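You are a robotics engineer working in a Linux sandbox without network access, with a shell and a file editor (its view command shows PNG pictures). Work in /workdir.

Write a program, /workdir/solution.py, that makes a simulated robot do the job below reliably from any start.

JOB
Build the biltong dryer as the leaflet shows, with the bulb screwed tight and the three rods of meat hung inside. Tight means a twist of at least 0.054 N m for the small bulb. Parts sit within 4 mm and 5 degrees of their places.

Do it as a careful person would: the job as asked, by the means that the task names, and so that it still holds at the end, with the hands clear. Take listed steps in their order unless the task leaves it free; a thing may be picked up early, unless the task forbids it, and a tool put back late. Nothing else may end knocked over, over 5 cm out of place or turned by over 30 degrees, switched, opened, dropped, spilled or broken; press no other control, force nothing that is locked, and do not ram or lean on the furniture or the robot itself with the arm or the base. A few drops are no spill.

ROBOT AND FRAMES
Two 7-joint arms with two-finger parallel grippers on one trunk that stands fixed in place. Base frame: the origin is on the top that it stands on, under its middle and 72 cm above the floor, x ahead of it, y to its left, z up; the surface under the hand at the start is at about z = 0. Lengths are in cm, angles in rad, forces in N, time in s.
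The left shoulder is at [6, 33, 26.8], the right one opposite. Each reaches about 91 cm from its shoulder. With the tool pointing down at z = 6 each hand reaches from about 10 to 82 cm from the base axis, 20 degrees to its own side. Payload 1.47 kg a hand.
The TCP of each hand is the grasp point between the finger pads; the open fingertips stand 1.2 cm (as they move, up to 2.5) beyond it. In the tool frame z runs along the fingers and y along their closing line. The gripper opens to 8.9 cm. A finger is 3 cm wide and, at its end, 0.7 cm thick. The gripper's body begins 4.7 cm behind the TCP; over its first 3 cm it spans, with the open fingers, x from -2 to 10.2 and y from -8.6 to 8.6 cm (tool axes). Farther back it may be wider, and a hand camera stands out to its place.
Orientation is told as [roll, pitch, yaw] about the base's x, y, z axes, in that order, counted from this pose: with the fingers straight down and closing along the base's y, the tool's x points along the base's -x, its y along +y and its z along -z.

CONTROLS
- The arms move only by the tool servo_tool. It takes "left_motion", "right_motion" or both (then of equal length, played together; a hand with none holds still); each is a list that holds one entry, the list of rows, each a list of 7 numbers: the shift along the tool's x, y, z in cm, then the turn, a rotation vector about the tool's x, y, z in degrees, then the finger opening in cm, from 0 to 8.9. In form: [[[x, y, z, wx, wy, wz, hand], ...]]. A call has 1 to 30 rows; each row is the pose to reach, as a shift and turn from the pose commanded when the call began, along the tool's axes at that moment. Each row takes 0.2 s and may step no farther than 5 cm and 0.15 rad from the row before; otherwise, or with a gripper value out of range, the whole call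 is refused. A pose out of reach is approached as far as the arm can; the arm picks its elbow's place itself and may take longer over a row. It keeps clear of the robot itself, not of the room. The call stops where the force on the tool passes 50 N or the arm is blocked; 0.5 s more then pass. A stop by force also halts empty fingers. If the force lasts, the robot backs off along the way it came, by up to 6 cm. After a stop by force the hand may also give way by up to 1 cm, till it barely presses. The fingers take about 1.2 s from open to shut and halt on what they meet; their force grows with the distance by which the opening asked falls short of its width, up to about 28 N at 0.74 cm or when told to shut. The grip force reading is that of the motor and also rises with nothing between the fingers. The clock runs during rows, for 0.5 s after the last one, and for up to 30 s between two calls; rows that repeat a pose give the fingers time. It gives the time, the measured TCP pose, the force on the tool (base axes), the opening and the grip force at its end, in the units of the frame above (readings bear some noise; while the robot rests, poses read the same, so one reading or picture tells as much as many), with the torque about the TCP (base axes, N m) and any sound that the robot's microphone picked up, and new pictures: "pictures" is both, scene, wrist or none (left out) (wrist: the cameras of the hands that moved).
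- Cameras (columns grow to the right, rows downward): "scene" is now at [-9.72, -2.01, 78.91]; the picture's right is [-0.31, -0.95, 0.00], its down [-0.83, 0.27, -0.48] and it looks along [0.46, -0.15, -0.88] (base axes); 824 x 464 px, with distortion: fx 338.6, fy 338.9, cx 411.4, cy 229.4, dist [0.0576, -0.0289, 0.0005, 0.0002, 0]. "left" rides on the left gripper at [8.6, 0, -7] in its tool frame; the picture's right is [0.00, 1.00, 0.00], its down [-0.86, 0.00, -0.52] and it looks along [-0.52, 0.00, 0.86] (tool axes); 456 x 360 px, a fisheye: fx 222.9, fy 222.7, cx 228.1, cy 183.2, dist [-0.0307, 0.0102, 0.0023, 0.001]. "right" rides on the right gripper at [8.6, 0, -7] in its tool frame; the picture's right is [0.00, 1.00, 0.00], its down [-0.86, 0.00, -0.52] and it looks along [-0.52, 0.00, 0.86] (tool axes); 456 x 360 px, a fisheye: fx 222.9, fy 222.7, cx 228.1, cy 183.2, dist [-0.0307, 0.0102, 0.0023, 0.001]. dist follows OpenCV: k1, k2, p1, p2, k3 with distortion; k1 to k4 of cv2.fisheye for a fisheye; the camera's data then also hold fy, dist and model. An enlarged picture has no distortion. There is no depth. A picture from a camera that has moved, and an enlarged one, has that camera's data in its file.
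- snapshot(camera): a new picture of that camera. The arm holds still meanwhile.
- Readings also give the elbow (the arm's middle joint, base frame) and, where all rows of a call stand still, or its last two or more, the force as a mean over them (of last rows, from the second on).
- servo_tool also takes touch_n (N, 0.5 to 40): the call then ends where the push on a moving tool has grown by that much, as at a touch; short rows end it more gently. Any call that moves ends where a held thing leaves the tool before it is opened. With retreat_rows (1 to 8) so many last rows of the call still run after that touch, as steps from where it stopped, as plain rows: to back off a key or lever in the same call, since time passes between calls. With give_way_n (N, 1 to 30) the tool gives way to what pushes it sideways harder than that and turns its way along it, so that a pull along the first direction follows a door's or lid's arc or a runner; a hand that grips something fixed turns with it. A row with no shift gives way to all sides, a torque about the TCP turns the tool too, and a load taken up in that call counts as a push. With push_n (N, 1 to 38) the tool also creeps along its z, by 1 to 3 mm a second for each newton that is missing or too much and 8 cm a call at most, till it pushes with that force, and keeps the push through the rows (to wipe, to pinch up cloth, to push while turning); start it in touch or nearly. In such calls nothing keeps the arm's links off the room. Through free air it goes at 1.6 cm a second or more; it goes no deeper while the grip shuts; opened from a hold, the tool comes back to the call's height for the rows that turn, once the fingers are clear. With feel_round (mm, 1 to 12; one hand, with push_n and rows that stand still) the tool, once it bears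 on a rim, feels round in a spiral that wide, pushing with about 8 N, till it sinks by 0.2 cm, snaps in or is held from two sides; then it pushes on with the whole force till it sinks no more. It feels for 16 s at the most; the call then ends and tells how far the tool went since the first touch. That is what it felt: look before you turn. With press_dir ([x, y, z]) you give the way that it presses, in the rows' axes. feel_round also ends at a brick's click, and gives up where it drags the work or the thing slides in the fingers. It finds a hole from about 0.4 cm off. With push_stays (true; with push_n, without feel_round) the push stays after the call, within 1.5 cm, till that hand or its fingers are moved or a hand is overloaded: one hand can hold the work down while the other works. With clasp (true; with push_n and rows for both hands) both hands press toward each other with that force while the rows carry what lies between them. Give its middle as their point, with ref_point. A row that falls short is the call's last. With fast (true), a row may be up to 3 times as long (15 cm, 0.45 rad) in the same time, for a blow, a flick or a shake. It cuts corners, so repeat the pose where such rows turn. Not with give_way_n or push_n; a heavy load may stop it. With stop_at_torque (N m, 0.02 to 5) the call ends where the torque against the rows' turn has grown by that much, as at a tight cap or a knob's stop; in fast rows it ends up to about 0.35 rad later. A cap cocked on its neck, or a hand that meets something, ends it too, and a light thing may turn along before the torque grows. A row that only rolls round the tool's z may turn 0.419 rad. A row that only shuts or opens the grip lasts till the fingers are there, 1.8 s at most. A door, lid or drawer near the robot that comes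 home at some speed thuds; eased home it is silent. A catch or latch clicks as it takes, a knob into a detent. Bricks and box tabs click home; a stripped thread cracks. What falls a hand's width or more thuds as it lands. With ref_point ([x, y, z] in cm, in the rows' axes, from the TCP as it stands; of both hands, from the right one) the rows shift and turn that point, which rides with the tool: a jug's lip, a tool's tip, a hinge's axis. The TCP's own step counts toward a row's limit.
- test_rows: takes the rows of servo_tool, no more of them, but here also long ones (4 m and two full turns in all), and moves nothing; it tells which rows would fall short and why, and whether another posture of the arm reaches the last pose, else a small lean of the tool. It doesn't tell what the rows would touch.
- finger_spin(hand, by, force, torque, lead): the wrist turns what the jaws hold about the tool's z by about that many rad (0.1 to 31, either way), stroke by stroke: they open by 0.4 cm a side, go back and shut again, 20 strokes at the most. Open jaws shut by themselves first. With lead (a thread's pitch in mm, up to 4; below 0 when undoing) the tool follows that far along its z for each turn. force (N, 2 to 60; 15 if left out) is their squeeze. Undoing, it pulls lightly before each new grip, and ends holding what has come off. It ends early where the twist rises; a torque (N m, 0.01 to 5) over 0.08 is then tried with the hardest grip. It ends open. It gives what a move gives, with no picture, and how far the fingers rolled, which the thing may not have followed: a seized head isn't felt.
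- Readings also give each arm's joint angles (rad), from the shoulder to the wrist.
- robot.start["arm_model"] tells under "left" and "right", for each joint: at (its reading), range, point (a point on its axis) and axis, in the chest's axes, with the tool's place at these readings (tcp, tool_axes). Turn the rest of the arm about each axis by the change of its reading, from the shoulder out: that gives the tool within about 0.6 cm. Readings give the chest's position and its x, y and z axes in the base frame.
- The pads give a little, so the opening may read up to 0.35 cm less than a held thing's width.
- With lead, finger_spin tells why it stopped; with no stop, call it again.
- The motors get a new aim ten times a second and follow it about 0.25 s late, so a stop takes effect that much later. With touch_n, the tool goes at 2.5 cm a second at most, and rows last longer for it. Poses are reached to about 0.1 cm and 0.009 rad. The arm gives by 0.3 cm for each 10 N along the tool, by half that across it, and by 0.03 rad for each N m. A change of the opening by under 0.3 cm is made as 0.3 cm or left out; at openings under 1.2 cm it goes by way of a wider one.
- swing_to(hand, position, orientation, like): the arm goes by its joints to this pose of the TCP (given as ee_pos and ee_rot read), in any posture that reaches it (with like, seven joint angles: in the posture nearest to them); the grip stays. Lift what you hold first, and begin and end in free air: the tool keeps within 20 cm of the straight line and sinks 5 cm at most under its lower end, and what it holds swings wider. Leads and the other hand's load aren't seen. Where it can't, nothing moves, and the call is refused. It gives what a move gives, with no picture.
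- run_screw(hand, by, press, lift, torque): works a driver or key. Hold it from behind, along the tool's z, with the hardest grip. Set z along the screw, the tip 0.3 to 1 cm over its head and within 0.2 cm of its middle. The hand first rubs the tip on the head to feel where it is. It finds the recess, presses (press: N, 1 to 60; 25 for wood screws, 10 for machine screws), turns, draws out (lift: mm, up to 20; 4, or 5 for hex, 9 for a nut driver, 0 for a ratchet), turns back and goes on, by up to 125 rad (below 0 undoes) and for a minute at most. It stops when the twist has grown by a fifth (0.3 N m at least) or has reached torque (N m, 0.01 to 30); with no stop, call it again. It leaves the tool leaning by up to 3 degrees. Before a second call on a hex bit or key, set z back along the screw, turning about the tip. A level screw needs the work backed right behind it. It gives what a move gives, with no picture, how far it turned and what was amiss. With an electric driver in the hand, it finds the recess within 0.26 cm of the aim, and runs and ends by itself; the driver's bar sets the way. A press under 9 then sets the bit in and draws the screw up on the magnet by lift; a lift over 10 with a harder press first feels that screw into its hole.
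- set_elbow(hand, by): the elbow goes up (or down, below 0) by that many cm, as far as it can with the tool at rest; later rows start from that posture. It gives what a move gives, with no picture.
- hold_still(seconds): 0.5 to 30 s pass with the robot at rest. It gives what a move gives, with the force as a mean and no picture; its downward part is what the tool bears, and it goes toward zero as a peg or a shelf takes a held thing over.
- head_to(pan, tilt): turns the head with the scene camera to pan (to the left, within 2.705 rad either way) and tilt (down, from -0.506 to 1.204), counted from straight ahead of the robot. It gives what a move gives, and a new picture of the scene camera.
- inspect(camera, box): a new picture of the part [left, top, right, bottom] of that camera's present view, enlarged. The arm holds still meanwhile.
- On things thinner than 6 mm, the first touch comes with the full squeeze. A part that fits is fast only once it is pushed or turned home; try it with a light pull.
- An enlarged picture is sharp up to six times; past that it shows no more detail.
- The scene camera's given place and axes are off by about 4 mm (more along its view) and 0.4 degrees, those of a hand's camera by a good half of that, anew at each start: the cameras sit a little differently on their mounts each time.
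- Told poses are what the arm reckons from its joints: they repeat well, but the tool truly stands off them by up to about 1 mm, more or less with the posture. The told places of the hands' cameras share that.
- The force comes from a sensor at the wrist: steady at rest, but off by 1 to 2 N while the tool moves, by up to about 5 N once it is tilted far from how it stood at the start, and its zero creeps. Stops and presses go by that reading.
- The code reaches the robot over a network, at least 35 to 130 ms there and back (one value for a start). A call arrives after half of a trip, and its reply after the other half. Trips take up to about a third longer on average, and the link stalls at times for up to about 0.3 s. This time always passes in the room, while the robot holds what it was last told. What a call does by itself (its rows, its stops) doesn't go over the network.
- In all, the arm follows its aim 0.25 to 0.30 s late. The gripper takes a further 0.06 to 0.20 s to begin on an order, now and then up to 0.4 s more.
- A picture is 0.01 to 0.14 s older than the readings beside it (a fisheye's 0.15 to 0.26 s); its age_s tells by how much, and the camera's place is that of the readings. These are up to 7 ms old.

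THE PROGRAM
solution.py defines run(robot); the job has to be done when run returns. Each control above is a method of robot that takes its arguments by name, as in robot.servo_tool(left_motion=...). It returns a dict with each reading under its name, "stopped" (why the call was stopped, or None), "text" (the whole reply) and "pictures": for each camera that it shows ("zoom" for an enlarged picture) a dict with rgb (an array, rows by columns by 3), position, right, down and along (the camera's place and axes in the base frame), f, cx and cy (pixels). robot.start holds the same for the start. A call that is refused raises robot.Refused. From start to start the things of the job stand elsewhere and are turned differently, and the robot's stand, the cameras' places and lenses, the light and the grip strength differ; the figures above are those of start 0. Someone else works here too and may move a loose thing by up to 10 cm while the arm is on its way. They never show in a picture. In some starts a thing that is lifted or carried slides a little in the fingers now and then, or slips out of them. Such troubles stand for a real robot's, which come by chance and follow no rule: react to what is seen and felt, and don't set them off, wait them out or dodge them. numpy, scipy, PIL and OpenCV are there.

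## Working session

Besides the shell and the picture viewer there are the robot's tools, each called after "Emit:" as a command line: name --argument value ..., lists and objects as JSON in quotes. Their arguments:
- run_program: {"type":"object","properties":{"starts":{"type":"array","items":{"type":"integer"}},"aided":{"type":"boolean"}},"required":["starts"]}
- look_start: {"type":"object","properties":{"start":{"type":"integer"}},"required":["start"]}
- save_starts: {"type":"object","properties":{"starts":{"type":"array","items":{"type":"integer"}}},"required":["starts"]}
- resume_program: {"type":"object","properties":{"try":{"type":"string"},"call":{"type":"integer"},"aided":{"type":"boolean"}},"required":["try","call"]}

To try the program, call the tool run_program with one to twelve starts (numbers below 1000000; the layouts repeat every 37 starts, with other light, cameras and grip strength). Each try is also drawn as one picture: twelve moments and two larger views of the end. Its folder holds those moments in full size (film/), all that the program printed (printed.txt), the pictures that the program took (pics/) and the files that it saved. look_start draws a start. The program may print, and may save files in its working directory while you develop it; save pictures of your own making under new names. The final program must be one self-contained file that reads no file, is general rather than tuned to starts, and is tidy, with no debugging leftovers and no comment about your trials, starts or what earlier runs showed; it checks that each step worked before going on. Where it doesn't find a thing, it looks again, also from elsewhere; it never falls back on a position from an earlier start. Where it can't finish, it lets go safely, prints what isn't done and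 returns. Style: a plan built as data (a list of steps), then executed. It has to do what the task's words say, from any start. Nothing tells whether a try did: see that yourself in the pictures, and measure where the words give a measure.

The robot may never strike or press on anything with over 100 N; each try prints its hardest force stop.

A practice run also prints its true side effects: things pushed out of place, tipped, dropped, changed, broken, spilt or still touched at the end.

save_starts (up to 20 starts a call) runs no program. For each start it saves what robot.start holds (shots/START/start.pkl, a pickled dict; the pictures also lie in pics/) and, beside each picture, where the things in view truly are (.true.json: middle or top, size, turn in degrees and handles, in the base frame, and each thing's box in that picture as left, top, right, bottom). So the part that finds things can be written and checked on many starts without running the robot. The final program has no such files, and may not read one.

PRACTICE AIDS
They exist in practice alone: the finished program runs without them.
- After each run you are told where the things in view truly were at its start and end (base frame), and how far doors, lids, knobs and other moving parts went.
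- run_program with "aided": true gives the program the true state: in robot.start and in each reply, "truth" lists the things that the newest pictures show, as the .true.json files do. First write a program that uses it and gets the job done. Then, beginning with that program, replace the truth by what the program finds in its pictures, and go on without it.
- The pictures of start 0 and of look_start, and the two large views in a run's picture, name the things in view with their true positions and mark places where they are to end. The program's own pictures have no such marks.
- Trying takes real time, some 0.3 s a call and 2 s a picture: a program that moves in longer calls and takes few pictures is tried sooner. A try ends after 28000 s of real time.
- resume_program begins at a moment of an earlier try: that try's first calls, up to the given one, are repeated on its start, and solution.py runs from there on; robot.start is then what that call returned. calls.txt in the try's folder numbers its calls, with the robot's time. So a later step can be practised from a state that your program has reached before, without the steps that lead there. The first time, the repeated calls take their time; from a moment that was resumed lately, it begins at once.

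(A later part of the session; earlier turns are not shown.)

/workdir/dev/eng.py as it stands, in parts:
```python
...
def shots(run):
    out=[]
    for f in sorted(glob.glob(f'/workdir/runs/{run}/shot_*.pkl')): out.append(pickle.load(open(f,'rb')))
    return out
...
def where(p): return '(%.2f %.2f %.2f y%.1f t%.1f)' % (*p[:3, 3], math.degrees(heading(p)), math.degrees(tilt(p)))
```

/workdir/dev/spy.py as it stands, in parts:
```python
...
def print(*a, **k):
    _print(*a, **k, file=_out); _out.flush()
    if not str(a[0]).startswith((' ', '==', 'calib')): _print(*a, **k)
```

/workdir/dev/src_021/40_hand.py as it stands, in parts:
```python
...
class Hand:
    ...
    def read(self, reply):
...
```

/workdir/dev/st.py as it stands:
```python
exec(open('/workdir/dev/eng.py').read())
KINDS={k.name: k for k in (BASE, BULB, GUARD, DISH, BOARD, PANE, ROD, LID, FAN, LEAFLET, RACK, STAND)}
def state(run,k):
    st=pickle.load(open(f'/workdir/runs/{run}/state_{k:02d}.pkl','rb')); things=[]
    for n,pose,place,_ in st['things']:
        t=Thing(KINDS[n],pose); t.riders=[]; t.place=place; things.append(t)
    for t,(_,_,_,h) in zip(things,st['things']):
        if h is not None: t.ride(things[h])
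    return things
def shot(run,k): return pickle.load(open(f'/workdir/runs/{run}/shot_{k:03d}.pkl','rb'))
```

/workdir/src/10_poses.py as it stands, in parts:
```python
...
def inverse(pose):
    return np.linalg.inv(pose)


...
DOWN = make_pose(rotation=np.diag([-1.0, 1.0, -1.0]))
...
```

Emit:
run_program --starts '[15,16,17,19,20,21,22,23,24,25,35,36]'

```text
start 15: the program ran to its end; ended at 684 s after 385 calls; force stops 0; side effects: none; picture: runs/022_start15/film.png
truly, at the start (base frame, cm): dryer base middle [31.0, -3.5, 2.2], turned -90.0 degrees; bulb guard middle [36.4, 16.4, 3.6], turned 87.0 degrees; drip dish middle [36.3, 52.2, 1.3], turned 94.0 degrees; end board middle [48.1, 33.0, 8.1], turned 180.0 degrees; window pane middle [39.5, 33.0, 7.4], turned -90.0 degrees; drip dish middle [17.8, 42.3, 1.7], turned 95.0 degrees; end board middle [52.7, 33.0, 8.1], turned 180.0 degrees; window pane middle [43.7, 33.0, 7.4], turned -90.0 degrees; rod of biltong middle [48.5, -42.8, 8.6], turned -95.0 degrees; rod of biltong middle [52.6, -43.1, 8.6], turned -95.0 degrees; rod of biltong middle [56.8, -43.5, 8.6], turned -95.0 degrees; dryer lid middle [35.6, -48.4, 2.3], turned -97.0 degrees; round fan middle [25.5, 26.0, 2.2], turned -90.0 degrees; small bulb middle [34.1, 29.0, 3.3], turned -90.0 degrees; panel rack middle [38.5, 33.0, 1.6], turned -90.0 degrees; biltong dryer leaflet middle [54.9, -4.3, 13.3], turned -90.0 degrees
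truly, at the end (base frame, cm): dryer base middle [31.7, -3.1, 2.2], turned -93.0 degrees; bulb guard middle [31.9, -3.1, 5.7], turned 70.0 degrees; drip dish middle [32.3, 3.7, 2.3], turned 87.0 degrees; end board middle [31.2, -14.6, 8.4], turned 87.0 degrees; drip dish middle [31.5, -9.7, 2.3], turned -93.0 degrees; end board middle [32.5, 8.4, 8.4], turned -93.0 degrees; window pane middle [26.3, -2.8, 9.1], turned -93.0 degrees; rod of biltong middle [28.7, -2.9, 10.2], turned 87.0 degrees; dryer lid middle [32.0, -3.1, 16.6], turned -93.0 degrees; round fan middle [32.0, -3.1, 18.3], turned -138.0 degrees; panel rack middle [38.4, 33.0, 1.6], turned -90.0 degrees; rod stand middle [43.4, -42.3, 7.1], turned -95.0 degrees

start 16: the program ran to its end; ended at 717 s after 261 calls; force stops 0; side effects: none; picture: runs/022_start16/film.png
truly, at the start (base frame, cm): dryer base middle [31.0, -8.5, 2.2], turned -90.0 degrees; bulb guard middle [33.3, 37.1, 4.0], turned -91.0 degrees; drip dish middle [30.4, 46.1, 1.3], turned 108.0 degrees; end board middle [48.1, 28.0, 8.1], turned 180.0 degrees; window pane middle [39.5, 28.0, 7.4], turned -90.0 degrees; drip dish middle [26.6, 24.8, 2.0], turned -96.0 degrees; end board middle [52.7, 28.0, 8.1], turned 180.0 degrees; window pane middle [43.7, 28.0, 7.4], turned -90.0 degrees; rod of biltong middle [42.5, -46.2, 8.6], turned -90.0 degrees; rod of biltong middle [46.7, -46.1, 8.6], turned -90.0 degrees; rod of biltong middle [50.9, -46.1, 8.6], turned -90.0 degrees; dryer lid middle [29.1, -51.8, 2.3], turned -109.0 degrees; round fan middle [6.1, 18.9, 1.5], turned -134.0 degrees; small bulb middle [34.1, 24.0, 3.3], turned -90.0 degrees; panel rack middle [38.5, 28.0, 1.6], turned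 -90.0 degrees; biltong dryer leaflet middle [55.4, -9.4, 13.3], turned -91.0 degrees
truly, at the end (base frame, cm): dryer base middle [31.6, -8.2, 2.2], turned -92.0 degrees; bulb guard middle [31.8, -8.2, 5.7], turned -172.0 degrees; drip dish middle [30.1, 46.2, 1.3], turned 109.0 degrees; end board middle [48.1, 28.0, 8.1], turned 180.0 degrees; window pane middle [39.5, 28.0, 7.4], turned -90.0 degrees; drip dish middle [32.0, -1.3, 2.3], turned -92.0 degrees; end board middle [52.7, 28.0, 8.1], turned 180.0 degrees; window pane middle [43.7, 28.0, 7.4], turned -90.0 degrees; rod of biltong middle [42.5, -46.2, 8.6], turned -90.0 degrees; rod of biltong middle [46.7, -46.1, 8.6], turned -90.0 degrees; rod of biltong middle [50.9, -46.1, 8.6], turned -90.0 degrees; dryer lid middle [29.1, -51.8, 2.3], turned -109.0 degrees; round fan middle [6.1, 18.9, 1.5], turned -134.0 degrees; rod stand middle [37.5, -46.2, 7.1], turned -90.0 degrees; panel rack middle [38.5, 28.0, 1.6], turned -90.0 degrees
SLIP dish (27.10 24.16 6.50 y-6.1 t0.3) 278.2
set the left dish in its pocket: the dish slipped from the fingers
set the right dish in its pocket: the way to the dryer was blocked
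set the right dish in its pocket: the way to the dryer was blocked
set the right dish in its pocket: the way to the dryer was blocked
set the right dish in its pocket: the way to the dryer was blocked
set the right dish in its pocket: the way to the dryer was blocked
set the right dish in its pocket: the way to the dryer was blocked
GIVE UP 3 too many attempts have failed

start 17: the program ran to its end; ended at 665 s after 384 calls; force stops 0; side effects: none; picture: runs/022_start17/film.png
truly, at the start (base frame, cm): dryer base middle [26.1, 1.5, 2.2], turned -90.0 degrees; bulb guard middle [57.9, 33.4, 3.3], turned -127.0 degrees; drip dish middle [9.2, 50.9, 1.3], turned -146.0 degrees; end board middle [44.3, 38.3, 8.1], turned -180.0 degrees; window pane middle [35.7, 38.2, 7.4], turned -90.0 degrees; drip dish middle [23.5, 40.1, 2.0], turned -90.0 degrees; end board middle [48.9, 38.3, 8.1], turned -180.0 degrees; window pane middle [39.9, 38.2, 7.4], turned -90.0 degrees; rod of biltong middle [42.6, -39.4, 8.6], turned -103.0 degrees; rod of biltong middle [46.7, -40.3, 8.6], turned -103.0 degrees; rod of biltong middle [50.8, -41.2, 8.6], turned -103.0 degrees; dryer lid middle [29.7, -36.5, 2.3], turned -103.0 degrees; round fan middle [30.0, 58.6, 1.5], turned 104.0 degrees; small bulb middle [30.3, 34.1, 3.3], turned -90.0 degrees; biltong dryer leaflet middle [48.5, 1.5, 13.3], turned -90.0 degrees; panel rack middle [34.7, 38.2, 1.6], turned -90.0 degrees
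truly, at the end (base frame, cm): dryer base middle [25.9, 1.6, 2.2], turned -90.0 degrees; bulb guard middle [26.1, 1.7, 5.7], turned 172.0 degrees; drip dish middle [26.2, 8.4, 2.3], turned 90.0 degrees; end board middle [26.1, -9.8, 8.4], turned 90.0 degrees; drip dish middle [26.2, -5.1, 2.3], turned -90.0 degrees; end board middle [26.2, 13.1, 8.4], turned -90.0 degrees; window pane middle [20.7, 1.6, 9.1], turned -90.0 degrees; rod of biltong middle [22.9, 1.7, 10.2], turned 90.0 degrees; dryer lid middle [26.2, 1.6, 16.6], turned -90.0 degrees; round fan middle [26.2, 1.6, 18.3], turned -1.0 degrees; rod stand middle [37.7, -38.3, 7.1], turned -103.0 degrees; panel rack middle [34.6, 38.2, 1.6], turned -90.0 degrees

start 19: the program ran to its end; ended at 900 s after 437 calls; force stops 0; side effects: none; picture: runs/022_start19/film.png
truly, at the start (base frame, cm): dryer base middle [31.0, -13.5, 2.2], turned -90.0 degrees; bulb guard middle [33.3, 13.1, 4.0], turned -91.0 degrees; drip dish middle [30.3, 39.8, 1.8], turned -134.0 degrees; end board middle [48.3, 23.9, 8.1], turned 179.0 degrees; window pane middle [39.7, 24.0, 7.4], turned -91.0 degrees; drip dish middle [10.6, 20.2, 1.3], turned 8.0 degrees; end board middle [52.9, 23.8, 8.1], turned 179.0 degrees; window pane middle [43.9, 24.0, 7.4], turned -91.0 degrees; rod of biltong middle [43.5, -50.0, 8.6], turned -90.0 degrees; rod of biltong middle [47.7, -50.0, 8.6], turned -90.0 degrees; rod of biltong middle [51.9, -50.0, 8.6], turned -90.0 degrees; dryer lid middle [28.3, -57.3, 2.3], turned -112.0 degrees; round fan middle [6.7, 10.5, 1.5], turned -169.0 degrees; small bulb middle [34.3, 20.1, 3.3], turned -91.0 degrees; biltong dryer leaflet middle [54.1, -13.3, 13.3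], turned -91.0 degrees; rod stand middle [38.5, -50.0, 7.1], turned -90.0 degrees
truly, at the end (base frame, cm): dryer base middle [31.0, -13.5, 2.2], turned -90.0 degrees; bulb guard middle [31.2, -13.5, 5.7], turned -121.0 degrees; drip dish middle [31.2, -6.6, 2.3], turned -90.0 degrees; end board middle [31.1, -24.9, 8.4], turned 90.0 degrees; window pane middle [36.7, -13.6, 9.1], turned -90.0 degrees; drip dish middle [31.2, -20.3, 2.3], turned 90.0 degrees; end board middle [31.2, -2.0, 8.4], turned -90.0 degrees; window pane middle [43.9, 23.9, 7.4], turned -91.0 degrees; rod of biltong middle [43.5, -50.0, 8.6], turned -90.0 degrees; rod of biltong middle [47.7, -50.0, 8.6], turned -90.0 degrees; rod of biltong middle [51.9, -50.0, 8.6], turned -90.0 degrees; dryer lid middle [28.3, -57.3, 2.3], turned -112.0 degrees; round fan middle [6.7, 10.5, 1.5], turned -169.0 degrees; rod stand middle [38.5, -50.0, 7.1], turned -90.0 degrees; panel rack middle [38.7, 24.0, 1.6], turned -91.0 degrees
set the right dish in its pocket: the dish was not where it had been
SLIP pane (43.99 23.92 15.07 y-0.9 t0.6) 478.2
slide the near pane down its grooves: the pane slipped from the fingers
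slide the near pane down its grooves: the pane was not where it had been
slide the near pane down its grooves: the pane was not where it had been
slide the near pane down its grooves: the pane was not where it had been
slide the near pane down its grooves: the pane was not where it had been
slide the near pane down its grooves: the pane was not where it had been
GIVE UP 7 too many attempts have failed

start 20: the program ran to its end; ended at 788 s after 461 calls; force stops 0; side effects: none; picture: runs/022_start20/film.png
truly, at the start (base frame, cm): dryer base middle [31.0, -3.5, 2.2], turned -90.0 degrees; bulb guard middle [61.2, 29.1, 3.3], turned -50.0 degrees; drip dish middle [20.3, 49.6, 1.7], turned 179.0 degrees; end board middle [48.1, 33.0, 8.1], turned 180.0 degrees; window pane middle [39.5, 33.0, 7.4], turned -90.0 degrees; drip dish middle [27.3, 35.0, 2.0], turned -90.0 degrees; end board middle [52.7, 33.0, 8.1], turned 180.0 degrees; window pane middle [43.7, 33.0, 7.4], turned -90.0 degrees; rod of biltong middle [48.6, -44.0, 8.6], turned -98.0 degrees; rod of biltong middle [52.7, -44.7, 8.6], turned -98.0 degrees; rod of biltong middle [56.9, -45.3, 8.6], turned -98.0 degrees; dryer lid middle [38.7, -46.6, 2.3], turned -99.0 degrees; round fan middle [17.3, 26.9, 1.5], turned -13.0 degrees; small bulb middle [34.1, 29.0, 3.3], turned -90.0 degrees; panel rack middle [38.5, 33.0, 1.6], turned -90.0 degrees; biltong dryer leaflet middle [53.8, -3.4, 13.3], turned -90.0 degrees
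truly, at the end (base frame, cm): dryer base middle [31.6, -3.2, 2.2], turned -93.0 degrees; bulb guard middle [31.8, -3.1, 5.7], turned -98.0 degrees; drip dish middle [31.5, -9.9, 2.3], turned 87.0 degrees; end board middle [31.2, -14.7, 8.4], turned 87.0 degrees; drip dish middle [32.2, 3.6, 2.3], turned -93.0 degrees; end board middle [32.3, 8.3, 8.4], turned -93.0 degrees; window pane middle [26.2, -2.9, 9.1], turned -93.0 degrees; rod of biltong middle [28.5, -3.0, 10.2], turned 87.0 degrees; dryer lid middle [31.8, -3.1, 16.6], turned -93.0 degrees; round fan middle [31.9, -3.1, 18.3], turned -30.0 degrees; panel rack middle [38.5, 33.0, 1.6], turned -90.0 degrees; rod stand middle [43.6, -43.3, 7.1], turned -98.0 degrees
set the right dish in its pocket: the dish does not go in

start 21: the program ran to its end; ended at 666 s after 389 calls; force stops 0; side effects: none; picture: runs/022_start21/film.png
truly, at the start (base frame, cm): dryer base middle [31.0, -13.5, 2.2], turned -90.0 degrees; bulb guard middle [29.6, 17.0, 4.0], turned 2.0 degrees; drip dish middle [23.6, 38.7, 1.8], turned -107.0 degrees; end board middle [49.1, 23.9, 8.1], turned -179.0 degrees; window pane middle [40.5, 23.8, 7.4], turned -89.0 degrees; drip dish middle [28.3, 25.6, 2.0], turned -89.0 degrees; end board middle [53.7, 24.0, 8.1], turned -179.0 degrees; window pane middle [44.7, 23.8, 7.4], turned -89.0 degrees; rod of biltong middle [42.7, -52.7, 8.6], turned -87.0 degrees; rod of biltong middle [46.9, -52.4, 8.6], turned -87.0 degrees; rod of biltong middle [51.1, -52.2, 8.6], turned -87.0 degrees; dryer lid middle [21.8, -56.6, 2.3], turned -164.0 degrees; round fan middle [7.4, 20.3, 1.5], turned 130.0 degrees; small bulb middle [35.2, 19.7, 3.3], turned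 -89.0 degrees; biltong dryer leaflet middle [54.4, -14.4, 13.3], turned -91.0 degrees; panel rack middle [39.5, 23.8, 1.6], turned -89.0 degrees
truly, at the end (base frame, cm): dryer base middle [31.0, -13.5, 2.2], turned -90.0 degrees; bulb guard middle [31.2, -13.5, 5.7], turned -29.0 degrees; drip dish middle [31.2, -20.4, 2.3], turned 90.0 degrees; end board middle [31.1, -25.0, 8.4], turned 89.0 degrees; drip dish middle [31.3, -6.7, 2.3], turned -91.0 degrees; end board middle [31.3, -2.0, 8.4], turned -90.0 degrees; window pane middle [25.6, -13.5, 9.1], turned -91.0 degrees; rod of biltong middle [28.0, -13.5, 10.2], turned 89.0 degrees; dryer lid middle [31.2, -13.4, 16.6], turned -90.0 degrees; round fan middle [31.2, -13.5, 18.3], turned 160.0 degrees; biltong dryer leaflet middle [54.4, -14.4, 13.3], turned -91.0 degrees; rod stand middle [37.7, -52.9, 7.1], turned -87.0 degrees
the left hand cannot get out of the way

start 22: the program ran to its end; ended at 717 s after 407 calls; force stops 0; side effects: none; picture: runs/022_start22/film.png
truly, at the start (base frame, cm): dryer base middle [31.0, -13.5, 2.2], turned -90.0 degrees; bulb guard middle [6.1, 19.8, 3.3], turned -5.0 degrees; drip dish middle [30.3, 33.6, 2.0], turned -114.0 degrees; end board middle [48.1, 23.0, 8.1], turned 180.0 degrees; window pane middle [39.5, 23.0, 7.4], turned -90.0 degrees; drip dish middle [18.4, 34.3, 1.7], turned 36.0 degrees; end board middle [52.7, 23.0, 8.1], turned 180.0 degrees; window pane middle [43.7, 23.0, 7.4], turned -90.0 degrees; rod of biltong middle [43.1, -50.8, 8.6], turned -92.0 degrees; rod of biltong middle [47.3, -50.9, 8.6], turned -92.0 degrees; rod of biltong middle [51.5, -51.1, 8.6], turned -92.0 degrees; dryer lid middle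 [23.3, -57.2, 2.1], turned 144.0 degrees; round fan middle [26.8, 21.3, 2.2], turned -76.0 degrees; small bulb middle [34.1, 19.0, 3.3], turned -90.0 degrees; biltong dryer leaflet middle [53.5, -13.5, 13.3], turned -90.0 degrees; panel rack middle [38.5, 23.0, 1.6], turned -90.0 degrees
truly, at the end (base frame, cm): dryer base middle [31.1, -13.5, 2.2], turned -90.0 degrees; bulb guard middle [31.2, -13.4, 5.7], turned 25.0 degrees; drip dish middle [31.3, -6.6, 2.3], turned -90.0 degrees; end board middle [31.2, -25.0, 8.4], turned 90.0 degrees; drip dish middle [31.1, -20.3, 2.3], turned -90.0 degrees; end board middle [31.2, -1.9, 8.4], turned -90.0 degrees; window pane middle [25.6, -13.5, 9.1], turned -90.0 degrees; rod of biltong middle [27.9, -13.3, 10.2], turned 90.0 degrees; dryer lid middle [31.2, -13.5, 16.6], turned -90.0 degrees; round fan middle [31.3, -13.4, 18.3], turned -105.0 degrees; rod stand middle [37.9, -50.6, 7.1], turned -92.0 degrees; panel rack middle [38.5, 23.0, 1.6], turned -90.0 degrees
set the right dish in its pocket: the way to the dryer was blocked

start 23: the program ran to its end; ended at 665 s after 384 calls; force stops 0; side effects: none; picture: runs/022_start23/film.png
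truly, at the start (base frame, cm): dryer base middle [31.1, -3.5, 2.2], turned -90.0 degrees; bulb guard middle [59.5, 31.7, 3.3], turned 101.0 degrees; drip dish middle [27.1, 48.8, 1.8], turned -27.0 degrees; end board middle [48.1, 33.0, 8.1], turned -180.0 degrees; window pane middle [39.5, 33.0, 7.4], turned -90.0 degrees; drip dish middle [17.9, 38.0, 1.7], turned 91.0 degrees; end board middle [52.7, 33.0, 8.1], turned -180.0 degrees; window pane middle [43.7, 33.0, 7.4], turned -90.0 degrees; rod of biltong middle [43.7, -43.2, 8.6], turned -96.0 degrees; rod of biltong middle [47.8, -43.6, 8.6], turned -96.0 degrees; rod of biltong middle [52.0, -44.0, 8.6], turned -96.0 degrees; dryer lid middle [25.7, -46.7, 2.2], turned 95.0 degrees; round fan middle [23.0, 25.2, 2.2], turned 155.0 degrees; small bulb middle [34.1, 29.0, 3.3], turned -90.0 degrees; biltong dryer leaflet middle [53.6, -3.8, 13.3], turned -88.0 degrees; panel rack middle [38.5, 33.0, 1.6], turned -90.0 degrees
truly, at the end (base frame, cm): dryer base middle [31.1, -3.4, 2.2], turned -90.0 degrees; bulb guard middle [31.3, -3.4, 5.7], turned 41.0 degrees; drip dish middle [31.2, 3.5, 2.3], turned -90.0 degrees; end board middle [31.3, -14.9, 8.4], turned 90.0 degrees; drip dish middle [31.3, -10.2, 2.3], turned -90.0 degrees; end board middle [31.2, 8.1, 8.4], turned -90.0 degrees; window pane middle [25.8, -3.4, 9.1], turned -90.0 degrees; rod of biltong middle [28.1, -3.4, 10.2], turned 90.0 degrees; dryer lid middle [31.4, -3.4, 16.6], turned 90.0 degrees; round fan middle [31.4, -3.5, 18.3], turned 125.0 degrees; rod stand middle [38.6, -42.6, 7.1], turned -96.0 degrees; panel rack middle [38.5, 33.0, 1.6], turned -90.0 degrees

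start 24: the program ran to its end; ended at 522 s after 228 calls; force stops 0; side effects: none; picture: runs/022_start24/film.png
truly, at the start (base frame, cm): dryer base middle [31.1, -3.5, 2.2], turned -90.0 degrees; bulb guard middle [38.4, 49.4, 3.3], turned -17.0 degrees; drip dish middle [19.9, 44.5, 1.8], turned 63.0 degrees; end board middle [48.1, 33.0, 8.1], turned 180.0 degrees; window pane middle [39.5, 33.0, 7.4], turned -90.0 degrees; drip dish middle [24.3, 33.9, 2.0], turned -78.0 degrees; end board middle [52.7, 33.0, 8.1], turned 180.0 degrees; window pane middle [43.7, 33.0, 7.4], turned -90.0 degrees; rod of biltong middle [43.5, -40.0, 8.6], turned -90.0 degrees; rod of biltong middle [47.7, -40.0, 8.6], turned -90.0 degrees; rod of biltong middle [51.9, -40.0, 8.6], turned -90.0 degrees; dryer lid middle [25.2, -48.1, 2.2], turned -96.0 degrees; round fan middle [25.5, 26.0, 2.2], turned -90.0 degrees; small bulb middle [34.1, 29.0, 3.3], turned -90.0 degrees; biltong dryer leaflet middle [54.6, -3.7, 13.3], turned -90.0 degrees; panel rack middle [38.5, 33.0, 1.6], turned -90.0 degrees
truly, at the end (base frame, cm): dryer base middle [31.9, -2.9, 2.2], turned -93.0 degrees; bulb guard middle [32.0, -2.9, 5.7], turned -95.0 degrees; drip dish middle [32.4, 4.0, 2.3], turned -93.0 degrees; end board middle [48.1, 33.0, 8.1], turned 180.0 degrees; window pane middle [39.5, 33.0, 7.4], turned -90.0 degrees; drip dish middle [24.3, 33.9, 2.0], turned -78.0 degrees; end board middle [52.7, 33.0, 8.1], turned 180.0 degrees; window pane middle [43.7, 33.0, 7.4], turned -90.0 degrees; rod of biltong middle [43.5, -40.0, 8.6], turned -90.0 degrees; rod of biltong middle [47.7, -40.0, 8.6], turned -90.0 degrees; rod of biltong middle [51.9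, -40.0, 8.6], turned -90.0 degrees; dryer lid middle [25.2, -48.1, 2.2], turned -96.0 degrees; round fan middle [25.5, 26.0, 2.2], turned -90.0 degrees; rod stand middle [38.5, -40.0, 7.1], turned -90.0 degrees; panel rack middle [38.5, 33.0, 1.6], turned -90.0 degrees
set the left dish in its pocket: the dish does not sit in its place
set the left dish in its pocket: the dish was not where it had been
set the left dish in its pocket: the dish was not where it had been
SLIP dish (32.50 4.16 3.59 y177.0 t0.4) 410.2
set the left dish in its pocket: the dish slipped from the fingers
set the left dish in its pocket: the dish was not where it had been
set the left dish in its pocket: the dish was not where it had been
GIVE UP 2 too many attempts have failed

start 25: the program ran to its end; ended at 739 s after 435 calls; force stops 0; side effects: none; picture: runs/022_start25/film.png
truly, at the start (base frame, cm): dryer base middle [31.0, -3.5, 2.2], turned -90.0 degrees; bulb guard middle [63.1, 24.4, 3.3], turned 146.0 degrees; drip dish middle [24.3, 45.9, 2.0], turned 16.0 degrees; end board middle [48.1, 33.0, 8.1], turned 180.0 degrees; window pane middle [39.5, 33.0, 7.4], turned -90.0 degrees; drip dish middle [33.4, 47.8, 1.9], turned 180.0 degrees; end board middle [52.7, 33.0, 8.1], turned 180.0 degrees; window pane middle [43.7, 33.0, 7.4], turned -90.0 degrees; rod of biltong middle [45.6, -42.4, 8.6], turned -96.0 degrees; rod of biltong middle [49.7, -42.9, 8.6], turned -96.0 degrees; rod of biltong middle [53.9, -43.3, 8.6], turned -96.0 degrees; dryer lid middle [26.3, -47.9, 2.2], turned -97.0 degrees; round fan middle [17.5, 24.8, 1.5], turned -76.0 degrees; small bulb middle [34.1, 29.0, 3.3], turned -90.0 degrees; panel rack middle [38.5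, 33.0, 1.6], turned -90.0 degrees; biltong dryer leaflet middle [53.5, -3.5, 13.3], turned -90.0 degrees
truly, at the end (base frame, cm): dryer base middle [31.7, -3.1, 2.2], turned -90.0 degrees; bulb guard middle [31.9, -3.2, 5.7], turned 102.0 degrees; drip dish middle [31.9, 3.7, 2.3], turned -89.0 degrees; end board middle [32.0, -14.6, 8.4], turned 90.0 degrees; drip dish middle [31.9, -9.9, 2.3], turned -91.0 degrees; end board middle [31.8, 8.3, 8.4], turned -90.0 degrees; window pane middle [26.3, -3.2, 9.1], turned -90.0 degrees; rod of biltong middle [28.6, -3.2, 10.2], turned 91.0 degrees; dryer lid middle [32.0, -3.1, 16.6], turned -89.0 degrees; round fan middle [32.0, -3.0, 18.3], turned -100.0 degrees; rod stand middle [40.1, -41.9, 7.1], turned -96.0 degrees; panel rack middle [38.5, 33.0, 1.6], turned -90.0 degrees
SLIP fan (17.52 24.75 13.93 y0.3 t0.6) 675.4
set the fan in the collar: the fan slipped from the fingers

start 35: the program ran to its end; ended at 336 s after 160 calls; force stops 0; side effects: none; picture: runs/022_start35/film.png
truly, at the start (base frame, cm): dryer base middle [26.0, -18.5, 2.2], turned -90.0 degrees; bulb guard middle [60.2, 15.0, 3.3], turned 66.0 degrees; drip dish middle [7.0, 18.1, 1.3], turned -10.0 degrees; end board middle [43.1, 18.0, 8.1], turned 180.0 degrees; window pane middle [34.5, 18.0, 7.4], turned -90.0 degrees; drip dish middle [23.5, 33.1, 1.8], turned 91.0 degrees; end board middle [47.7, 18.0, 8.1], turned 180.0 degrees; window pane middle [38.7, 18.0, 7.4], turned -90.0 degrees; rod of biltong middle [36.3, -57.5, 8.6], turned -83.0 degrees; rod of biltong middle [40.5, -57.0, 8.6], turned -83.0 degrees; rod of biltong middle [44.6, -56.5, 8.6], turned -83.0 degrees; dryer lid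 middle [23.2, -59.1, 2.3], turned -83.0 degrees; round fan middle [17.3, 9.1, 2.2], turned 5.0 degrees; small bulb middle [29.1, 14.0, 3.3], turned -90.0 degrees; panel rack middle [33.5, 18.0, 1.6], turned -90.0 degrees; biltong dryer leaflet middle [50.2, -19.0, 13.3], turned -87.0 degrees
truly, at the end (base frame, cm): dryer base middle [26.0, -18.5, 2.2], turned -90.0 degrees; bulb guard middle [26.2, -18.4, 5.7], turned 20.0 degrees; drip dish middle [26.3, -11.7, 2.3], turned 90.0 degrees; end board middle [43.1, 18.0, 8.1], turned 180.0 degrees; window pane middle [34.5, 18.0, 7.4], turned -90.0 degrees; drip dish middle [26.1, -25.3, 2.3], turned -90.0 degrees; end board middle [47.7, 18.0, 8.1], turned 180.0 degrees; window pane middle [38.7, 18.0, 7.4], turned -90.0 degrees; rod of biltong middle [36.3, -57.5, 8.6], turned -83.0 degrees; rod of biltong middle [40.5, -57.0, 8.6], turned -83.0 degrees; rod of biltong middle [44.6, -56.5, 8.6], turned -83.0 degrees; dryer lid middle [23.2, -59.1, 2.3], turned -83.0 degrees; round fan middle [17.3, 9.1, 2.2], turned 5.0 degrees; small bulb middle [26.2, -18.5, 5.5], turned -115.0 degrees; biltong dryer leaflet middle [50.2, -19.0, 13.3], turned -87.0 degrees; rod stand middle [31.3, -58.1, 7.1], turned -83.0 degrees
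GIVE UP 4 the left hand cannot get out of the way
the left hand cannot get out of the way

start 36: the program ran to its end; ended at 666 s after 378 calls; force stops 0; side effects: none; picture: runs/022_start36/film.png
truly, at the start (base frame, cm): dryer base middle [31.1, 6.5, 2.2], turned -90.0 degrees; bulb guard middle [23.6, 37.7, 4.0], turned -176.0 degrees; drip dish middle [13.8, 57.6, 1.3], turned 89.0 degrees; end board middle [48.1, 43.0, 8.1], turned -180.0 degrees; window pane middle [39.5, 43.0, 7.4], turned -90.0 degrees; drip dish middle [27.3, 45.0, 2.0], turned -90.0 degrees; end board middle [52.7, 43.0, 8.1], turned 180.0 degrees; window pane middle [43.7, 43.0, 7.4], turned -90.0 degrees; rod of biltong middle [43.5, -30.0, 8.6], turned -90.0 degrees; rod of biltong middle [47.7, -30.0, 8.6], turned -90.0 degrees; rod of biltong middle [51.9, -30.0, 8.6], turned -90.0 degrees; dryer lid middle [25.4, -38.5, 2.1], turned 96.0 degrees; round fan middle [16.6, 49.3, 1.5], turned -100.0 degrees; small bulb middle [34.1, 39.0, 3.3], turned -90.0 degrees; biltong dryer leaflet middle [53.5, 6.5, 13.3], turned -90.0 degrees; panel rack middle [38.5, 43.0, 1.6], turned -90.0 degrees
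truly, at the end (base frame, cm): dryer base middle [31.0, 6.6, 2.2], turned -90.0 degrees; bulb guard middle [31.2, 6.6, 5.7], turned 124.0 degrees; drip dish middle [31.1, -0.1, 2.3], turned -90.0 degrees; end board middle [31.2, -5.0, 8.4], turned 90.0 degrees; drip dish middle [31.2, 13.3, 2.3], turned -90.0 degrees; end board middle [31.2, 18.1, 8.4], turned -90.0 degrees; window pane middle [25.7, 6.5, 9.1], turned -90.0 degrees; rod of biltong middle [28.0, 6.5, 10.2], turned 90.0 degrees; dryer lid middle [31.3, 6.7, 16.6], turned 90.0 degrees; round fan middle [31.3, 6.7, 18.3], turned 156.0 degrees; rod stand middle [38.3, -30.0, 7.1], turned -90.0 degrees; panel rack middle [38.4, 43.0, 1.6], turned -90.0 degrees
```

```bash
cd /workdir; for s in 15 16 20 24 25; do echo "--- $s"; grep -n "base 0\|== step\|spin\|lowered" runs/022_start$s/log.txt | cut -c1-110 | sed -n 1,9p; done
```

```text
--- 15
1:   cand base 0.33 0.68 (30.90 -3.38 -0.01 y0.2 t0.0)
44:== step 0 screw in the bulb calls 42 cpu 46
52:   base 0.92 (31.27 -3.42 0.01 y-0.0 t0.0)
55:   lowered to 0.62 (0, 0)
56:   spin None 17.279 -0.46
57:   spin the twist at the wrist rose to the torque asked for 1.484 -0.48
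58:   spin the twist at the wrist rose to the torque asked for 0.017 -0.50
59:   base 0.51 (31.96 -3.02 -0.00 y-0.8 t0.1)
60:   base 0.76 (31.95 -3.15 0.03 y-3.2 t0.1)
--- 16
1:   cand base 0.32 0.68 (30.44 -8.99 -0.01 y0.0 t0.0)
42:== step 0 screw in the bulb calls 42 cpu 44
50:   base 0.90 (31.22 -8.43 -0.05 y-0.1 t0.0)
53:   lowered to 0.67 (0, 0)
54:   spin None 17.279 -0.67
55:   spin the twist at the wrist rose to the torque asked for 1.484 -0.72
56:   spin the twist at the wrist rose to the torque asked for 0.017 -0.71
57:   base 0.86 (31.80 -8.10 -0.04 y-1.8 t0.0)
60:== step 1 set the guard over the bulb calls 71 cpu 47
--- 20
1:   cand base 0.32 0.66 (32.03 -3.59 0.00 y0.0 t0.0)
44:== step 0 screw in the bulb calls 42 cpu 45
52:   base 0.87 (31.28 -3.45 0.08 y-0.1 t0.1)
55:   lowered to 0.75 (0, 0)
56:   spin None 17.279 -0.22
57:   spin the twist at the wrist rose to the torque asked for 1.588 -0.26
58:   spin the twist at the wrist rose to the torque asked for 0.017 -0.26
59:   base 0.50 (31.83 -3.12 0.09 y-1.1 t0.1)
60:   base 0.81 (31.82 -3.10 0.07 y-2.8 t0.1)
--- 24
1:   cand base 0.30 0.58 (30.65 -3.90 0.02 y0.0 t0.0)
42:== step 0 screw in the bulb calls 42 cpu 43
50:   base 0.67 (31.26 -3.35 -0.05 y0.0 t0.1)
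53:   lowered to 0.66 (0, 0)
54:   spin None 17.279 -0.44
55:   spin the twist at the wrist rose to the torque asked for 1.466 -0.57
56:   spin the twist at the wrist rose to the torque asked for 0.035 -0.58
57:   base 0.38 (31.87 -2.74 -0.05 y-0.6 t0.1)
58:   base 0.81 (32.17 -2.70 0.00 y-3.3 t0.1)
--- 25
1:   cand base 0.31 0.73 (31.21 -3.42 -0.02 y-0.0 t0.0)
44:== step 0 screw in the bulb calls 42 cpu 43
52:   base 0.88 (31.24 -3.44 -0.01 y0.0 t0.0)
55:   lowered to 0.74 (0, 0)
56:   spin None 17.279 -0.42
57:   spin the twist at the wrist rose to the torque asked for 1.1 -0.51
58:   spin the twist at the wrist rose to the torque asked for 0.035 -0.52
59:   base 0.83 (31.86 -3.10 0.02 y0.4 t0.0)
62:== step 1 set the guard over the bulb calls 71 cpu 46
```

```bash
cd /workdir && awk '/== step 3/,0' runs/022_start16/log.txt | cut -c1-210 | head -30; echo ------35; awk '/== step 3/,0' runs/022_start35/log.txt | cut -c1-250 | head -40; echo ----21; tail -12 runs/022_start21/log.txt | cut -c1-250
```

```text
== step 3 set the right dish in its pocket calls 148 cpu 76
  take left (29.75 48.74 3.50 y-161.5 t2.2) put (31.47 -17.66 4.37 y-1.9 t0.1)
   examine dish 0.70 0.78 0.57 (30.53 46.08 0.11 y18.5 t2.2) -> (30.41 46.05 -0.10 y17.6 t0.1) 60
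   examine dish 0.80 (30.41 46.05 -0.10 y17.6 t0.1) -> (30.41 46.00 -0.14 y17.8 t0.6) 62
   near 0.83
   gripped 362.6 [29.61, 48.63, 3.34] F [-0.9, 0.4, 1.8] T [-0.17, -0.14, -0.03] w 0.26  
   examine dish 0.75 (30.41 46.00 -0.14 y17.8 t0.6) -> (30.40 46.04 -0.12 y17.9 t0.2) 63
   stop 371.4 [36.33, -12.41, 22.0] F [-0.4, 0.6, -0.6] T [-0.11, -0.05, 0.01] w 0.26  ['left hand out of reach, approached as far as the arm can']
set the right dish in its pocket: the way to the dryer was blocked
   stop 409.2 [29.6, 48.61, 3.6] F [0.0, 0.7, 1.2] T [-0.15, -0.01, 0.02] w 0.26 ommanded pose now lies on the row's line, as far along as the tool got 
  take left (29.61 48.61 3.57 y-162.1 t1.1) put (31.47 -17.66 4.37 y-1.9 t0.1)
   examine dish 0.68 0.75 0.57 (30.46 45.98 0.17 y17.9 t1.1) -> (30.42 46.02 -0.13 y17.9 t0.6) 64
   examine dish 0.81 (30.42 46.02 -0.13 y17.9 t0.6) -> (30.42 46.03 -0.11 y18.0 t0.4) 66
   near 0.81
   gripped 424.0 [29.58, 48.66, 3.38] F [0.0, 0.0, 1.9] T [-0.14, -0.09, -0.01] w 0.33  
   examine dish 0.80 (30.42 46.03 -0.11 y18.0 t0.4) -> (30.40 46.12 -0.08 y17.9 t0.2) 67
   stop 432.1 [36.37, -12.48, 22.06] F [-0.1, 0.3, -0.6] T [-0.05, -0.01, 0.02] w 0.26  ['left hand out of reach, approached as far as the arm can']
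set the right dish in its pocket: the way to the dryer was blocked
  take left (29.46 48.57 3.38 y-162.2 t0.6) put (31.47 -17.66 4.37 y-1.9 t0.1)
   examine dish 0.83 0.83 0.65 (30.31 45.97 -0.04 y17.8 t0.6) -> (30.27 46.05 -0.11 y17.7 t0.1) 68
   examine dish 0.82 (30.27 46.05 -0.11 y17.7 t0.1) -> (30.28 46.01 -0.15 y17.9 t0.4) 70
   near 0.83
   gripped 482.7 [29.42, 48.59, 3.31] F [-0.3, 0.8, 2.1] T [-0.25, -0.04, -0.02] w 0.33  
   examine dish 0.74 (30.28 46.01 -0.15 y17.9 t0.4) -> (30.29 46.05 -0.10 y18.4 t0.5) 71
   stop 490.9 [36.37, -12.5, 22.1] F [-0.2, 0.8, -0.4] T [-0.14, -0.02, 0.0] w 0.26  ['left hand out of reach, approached as far as the arm can']
set the right dish in its pocket: the way to the dryer was blocked
   stop 528.9 [29.45, 48.59, 3.41] F [0.0, 0.6, 0.3] T [-0.13, 0.0, 0.02] w 0.26 ommanded pose now lies on the row's line, as far along as the tool got 
  take left (29.44 48.59 3.47 y-162.3 t0.4) put (31.47 -17.66 4.37 y-1.9 t0.1)
   examine dish 0.71 0.70 0.54 (30.27 46.00 0.04 y17.7 t0.4) -> (30.29 46.08 -0.07 y17.8 t0.1) 72
   examine dish 0.76 (30.29 46.08 -0.07 y17.8 t0.1) -> (30.31 46.05 -0.10 y18.1 t0.5) 74
------35
== step 3 set the right dish in its pocket calls 121 cpu 56
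  take left (23.63 36.16 3.69 y179.9 t13.9) put (26.07 -28.08 4.75 y-0.5 t15.0)
   examine dish 0.45 0.46 0.53 (23.69 33.46 -0.07 y-0.1 t1.0) -> (23.20 33.06 0.66 y1.5 t3.3) 50
   examine dish 0.60 (23.20 33.06 0.66 y1.5 t3.3) -> (23.43 32.93 0.40 y0.5 t8.7) 52
   near 0.70
   gripped 314.2 [23.46, 36.18, 3.87] F [0.2, 0.1, 3.2] T [-0.23, 0.1, 0.01] w 0.33  
   examine dish 0.74 (23.43 32.93 0.40 y0.5 t8.7) -> (23.51 32.91 0.48 y1.1 t8.6) 53
   base 0.77 (26.24 -18.46 -0.03 y-0.6 t0.1)
   sight (26.24 -18.46 -0.03 y-0.6 t0.1) held 0.62 [ 0.049  0.029  0.208  0.005  0.007 -0.001] ['0.49', '0.75', '0.75'] [] 54
   stop 328.0 [26.1, -27.95, 5.21] F [-0.3, 0.3, 0.4] T [-0.02, 0.0, 0.02] w 0.29 ommanded pose now lies on the row's line, as far along as the tool got 
   lowered to 0.26 (0, 0)
   base 0.86 (26.19 -18.57 -0.01 y-0.5 t0.2)
   examine dish 0.83 0.70 (26.13 -25.36 1.00 y179.5 t0.2) -> (26.06 -25.45 1.06 y179.5 t0.1) 59
   placed [ 0.078  0.088  0.06  -0.004 -0.003 -0.   ]
== step 4 stand the right end board in its slot calls 144 cpu 59
   no reach: ['row 2, 3 (row 2: the arm would meet the other arm; short by 3.2 cm and 0.0 rad; another posture of the arm reaches the last pose)']
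   no reach: ['row 2 (row 2: the arm would meet the other arm; short by 3.2 cm and 0.0 rad; another posture of the arm reaches the last pose)']
   option refused left True (43.18 17.93 15.01 y89.9 t0.1)
   no reach: ['row 2, 28 (row 2: the arm would meet the other arm; short by 3.2 cm and 0.0 rad; another posture of the arm reaches the last pose)']
   no reach: ['row 2 (row 2: the arm would meet the other arm; short by 3.2 cm and 0.0 rad; another posture of the arm reaches the last pose)']
   option refused left True (43.18 17.93 15.01 y-90.1 t0.1)
   no reach: ['row 2, 3, 4, 5, 6, 7 (row 2: the arm would meet the other arm; short by 5.3 cm and 0.0 rad; another posture of the arm reaches the last pose)']
   no reach: ['row 2, 3, 4, 5, 6, 7, 8 (row 2: the arm would meet the other arm; short by 5.3 cm and 0.0 rad; another posture of the arm reaches the last pose)']
   visit not possible left (28.57 16.43 36.00 y-93.9 t20.1)
   no reach: ['row 2, 3, 4, 5, 6, 7 (row 2: the arm would meet the other arm; short by 5.3 cm and 0.0 rad; another posture of the arm reaches the last pose)']
   no reach: ['row 2, 3, 4, 5, 6, 7 (row 2: the arm would meet the other arm; short by 5.3 cm and 0.0 rad; another posture of the arm reaches the last pose)']
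   visit not possible left (33.38 16.43 36.00 y-101.6 t20.1)
   no reach: ['row 2, 3, 4, 5, 6, 7 (row 2: the arm would meet the other arm; short by 1.7 cm and 0.0 rad; another posture of the arm reaches the last pose)']
   no reach: ['row 2, 3, 4, 5, 6 (row 2: the arm would meet the other arm; short by 5.3 cm and 0.0 rad; another posture of the arm reaches the last pose)']
   visit not possible left (39.08 16.43 36.00 y-110.2 t20.1)
GIVE UP 4 the left hand cannot get out of the way
   no reach: ['row 2, 3, 4, 5, 6, 7 (row 2: the arm would meet the other arm; short by 5.3 cm and 0.0 rad; another posture of the arm reaches the last pose)']
   no reach: ['row 2, 3, 4, 5, 6, 7, 8 (row 2: the arm would meet the other arm; short by 5.3 cm and 0.0 rad; another posture of the arm reaches the last pose)']
   visit not possible left (28.57 16.43 36.00 y-93.9 t20.1)
   no reach: ['row 2, 3, 4, 5, 6, 7 (row 2: the arm would meet the other arm; short by 5.3 cm and 0.0 rad; another posture of the arm reaches the last pose)']
   no reach: ['row 2, 3, 4, 5, 6, 7 (row 2: the arm would meet the other arm; short by 5.3 cm and 0.0 rad; another posture of the arm reaches the last pose)']
   visit not possible left (33.38 16.43 36.00 y-101.6 t20.1)
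   no reach: ['row 2, 3, 4, 5, 6, 7 (row 2: the arm would meet the other arm; short by 1.7 cm and 0.0 rad; another posture of the arm reaches the last pose)']
   no reach: ['row 2, 3, 4, 5, 6 (row 2: the arm would meet the other arm; short by 5.3 cm and 0.0 rad; another posture of the arm reaches the last pose)']
   visit not possible left (39.08 16.43 36.00 y-110.2 t20.1)
----21
   placed [-0.014 -0.138 -0.133  0.002 -0.002 -0.   ]
== end calls 383
   no reach: ['row 1, 2, 3, 4, 5, 6, 7 (row 1: the arm is stretched; short by 2.8 cm and 0.0 rad; another posture of the arm reaches the last pose)']
   no reach: ['row 1, 2, 3, 4, 5 (row 1: the arm is stretched; short by 2.8 cm and 0.0 rad; another posture of the arm reaches the last pose)']
   visit not possible left (31.59 21.63 36.00 y-90.7 t20.1)
   no reach: ['row 1, 2, 3, 4, 5, 6, 7 (row 1: the arm is stretched; short by 2.8 cm and 0.0 rad; another posture of the arm reaches the last pose)']
   no reach: ['row 1, 2, 3, 4, 5 (row 1: the arm is stretched; short by 2.8 cm and 0.0 rad; another posture of the arm reaches the last pose)']
   visit not possible left (35.91 21.63 36.00 y-97.7 t20.1)
   no reach: ['row 1, 2, 3, 4, 5, 6, 7 (row 1: the arm is stretched; short by 2.8 cm and 0.0 rad; another posture of the arm reaches the last pose)']
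   no reach: ['row 1, 2, 3, 4, 5 (row 1: the arm is stretched; short by 2.8 cm and 0.0 rad; another posture of the arm reaches the last pose)']
   visit not possible left (41.21 21.63 36.00 y-106.0 t20.1)
the left hand cannot get out of the way
```

```bash
cd /workdir && sed -n 44,62p runs/022_start15/log.txt | cut -c1-200; sed -n 56,70p runs/022_start15/calls.txt | cut -c1-260; for s in 15 16 20 24 25 23 21 22 36 17; do grep -m1 "take " runs/022_start$s/log.txt; done; python3 - <<'E'
exec(open('/workdir/dev/st.py').read())
for s in (15,16,23,21):
    S=shots('022_start%d'%s)
    print(s,[ (k+1,where(x['hands']['left'][0]@inverse(DOWN))) for k,x in enumerate(S) if x['tag']=='0' and x['camera']=='left'][-2:])
E
```

```text
== step 0 screw in the bulb calls 42 cpu 46
  take left (34.14 28.99 5.68 y30.0 t9.7) put (31.22 -3.53 7.99 y15.0 t9.7)
   examine rack 0.73 (38.54 32.98 -0.03 y-0.0 t0.0) -> (38.56 33.07 -0.07 y-0.1 t0.1) 17
   examine bulb 0.73 (34.15 29.07 0.74 y-0.1 t0.1) -> (34.20 29.12 0.78 y-0.1 t0.2) 16
   examine bulb 0.81 (34.20 29.12 0.78 y-0.1 t0.2) -> (34.20 29.12 0.77 y-0.1 t0.2) 19
   near 0.97
   gripped 113.5 [34.2, 29.09, 5.72] F [0.1, -0.4, 0.6] T [0.04, 0.0, 0.01] w 2.56  
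   examine bulb 0.68 (34.20 29.12 0.77 y-0.1 t0.2) -> (34.04 29.00 0.79 y-0.1 t0.1) 20
   base 0.92 (31.27 -3.42 0.01 y-0.0 t0.0)
   sight (31.27 -3.42 0.02 y-0.0 t0.0) held 0.61 [ 0.123  0.013  0.067 -0.001 -0.054  0.   ] ['0.88', '0.71', '1.00'] [] 21
   stop 123.2 [31.43, -3.41, 8.73] F [0.7, -0.1, 0.4] T [0.04, 0.01, 0.01] w 2.52 ommanded pose now lies on the row's line, as far along as the tool got 
   lowered to 0.62 (0, 0)
   spin None 17.279 -0.46
   spin the twist at the wrist rose to the torque asked for 1.484 -0.48
   spin the twist at the wrist rose to the torque asked for 0.017 -0.50
   base 0.51 (31.96 -3.02 -0.00 y-0.8 t0.1)
   base 0.76 (31.95 -3.15 0.03 y-3.2 t0.1)
   examine bulb 0.74 0.52 (31.95 -3.15 3.13 y-18.3 t0.1) -> (31.98 -3.02 3.00 y-18.3 t0.1) 26
   placed [-0.015  0.133 -0.124  0.001 -0.001 -0.   ]
56 118.9 s inspect
57 119.1 s inspect
58 119.2 s inspect
59 121.2 s servo_tool
60 123.2 s servo_tool
61 124.5 s servo_tool
62 125.3 s servo_tool
63 189.9 s finger_spin
64 213.4 s finger_spin
65 225.7 s finger_spin
66 227.2 s servo_tool
67 228.6 s servo_tool
68 229.7 s servo_tool
69 229.8 s inspect
70 229.9 s inspect
  take left (34.14 28.99 5.68 y30.0 t9.7) put (31.22 -3.53 7.99 y15.0 t9.7)
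  take left (34.06 24.01 5.59 y-0.0 t9.6) put (31.26 -8.53 8.00 y14.9 t9.8)
  take left (34.13 29.05 5.75 y29.8 t9.7) put (31.26 -3.47 7.99 y14.9 t9.8)
  take left (33.84 29.35 5.56 y29.8 t9.8) put (31.27 -3.33 8.00 y15.0 t9.9)
  take left (34.20 29.07 5.68 y30.0 t9.7) put (31.28 -3.44 7.99 y15.0 t9.8)
  take left (34.16 29.05 5.70 y30.0 t9.7) put (31.32 -3.48 8.01 y15.1 t9.8)
  take left (35.25 19.75 5.66 y30.7 t9.7) put (31.29 -13.60 8.01 y-0.1 t9.8)
  take left (34.25 19.01 5.57 y30.0 t9.8) put (31.26 -13.55 7.96 y-0.0 t9.8)
  take left (34.13 39.13 5.66 y-30.1 t9.7) put (31.18 6.57 7.98 y-120.0 t9.7)
  take left (30.38 34.21 5.62 y-29.7 t9.8) put (26.23 1.48 7.98 y-120.1 t9.7)
15 [(21, '(31.21 -3.51 10.48 y14.9 t9.9)'), (24, '(31.87 -3.08 17.13 y7.8 t0.2)')]
16 [(21, '(31.27 -8.56 10.39 y15.1 t9.8)'), (24, '(31.78 -8.12 16.87 y6.4 t0.4)')]
23 [(21, '(31.40 -3.53 10.57 y15.0 t9.8)'), (24, '(31.15 -3.33 17.12 y71.2 t0.6)')]
21 [(21, '(31.35 -13.55 10.50 y0.0 t9.7)'), (24, '(31.20 -13.53 17.04 y54.4 t0.3)')]
```

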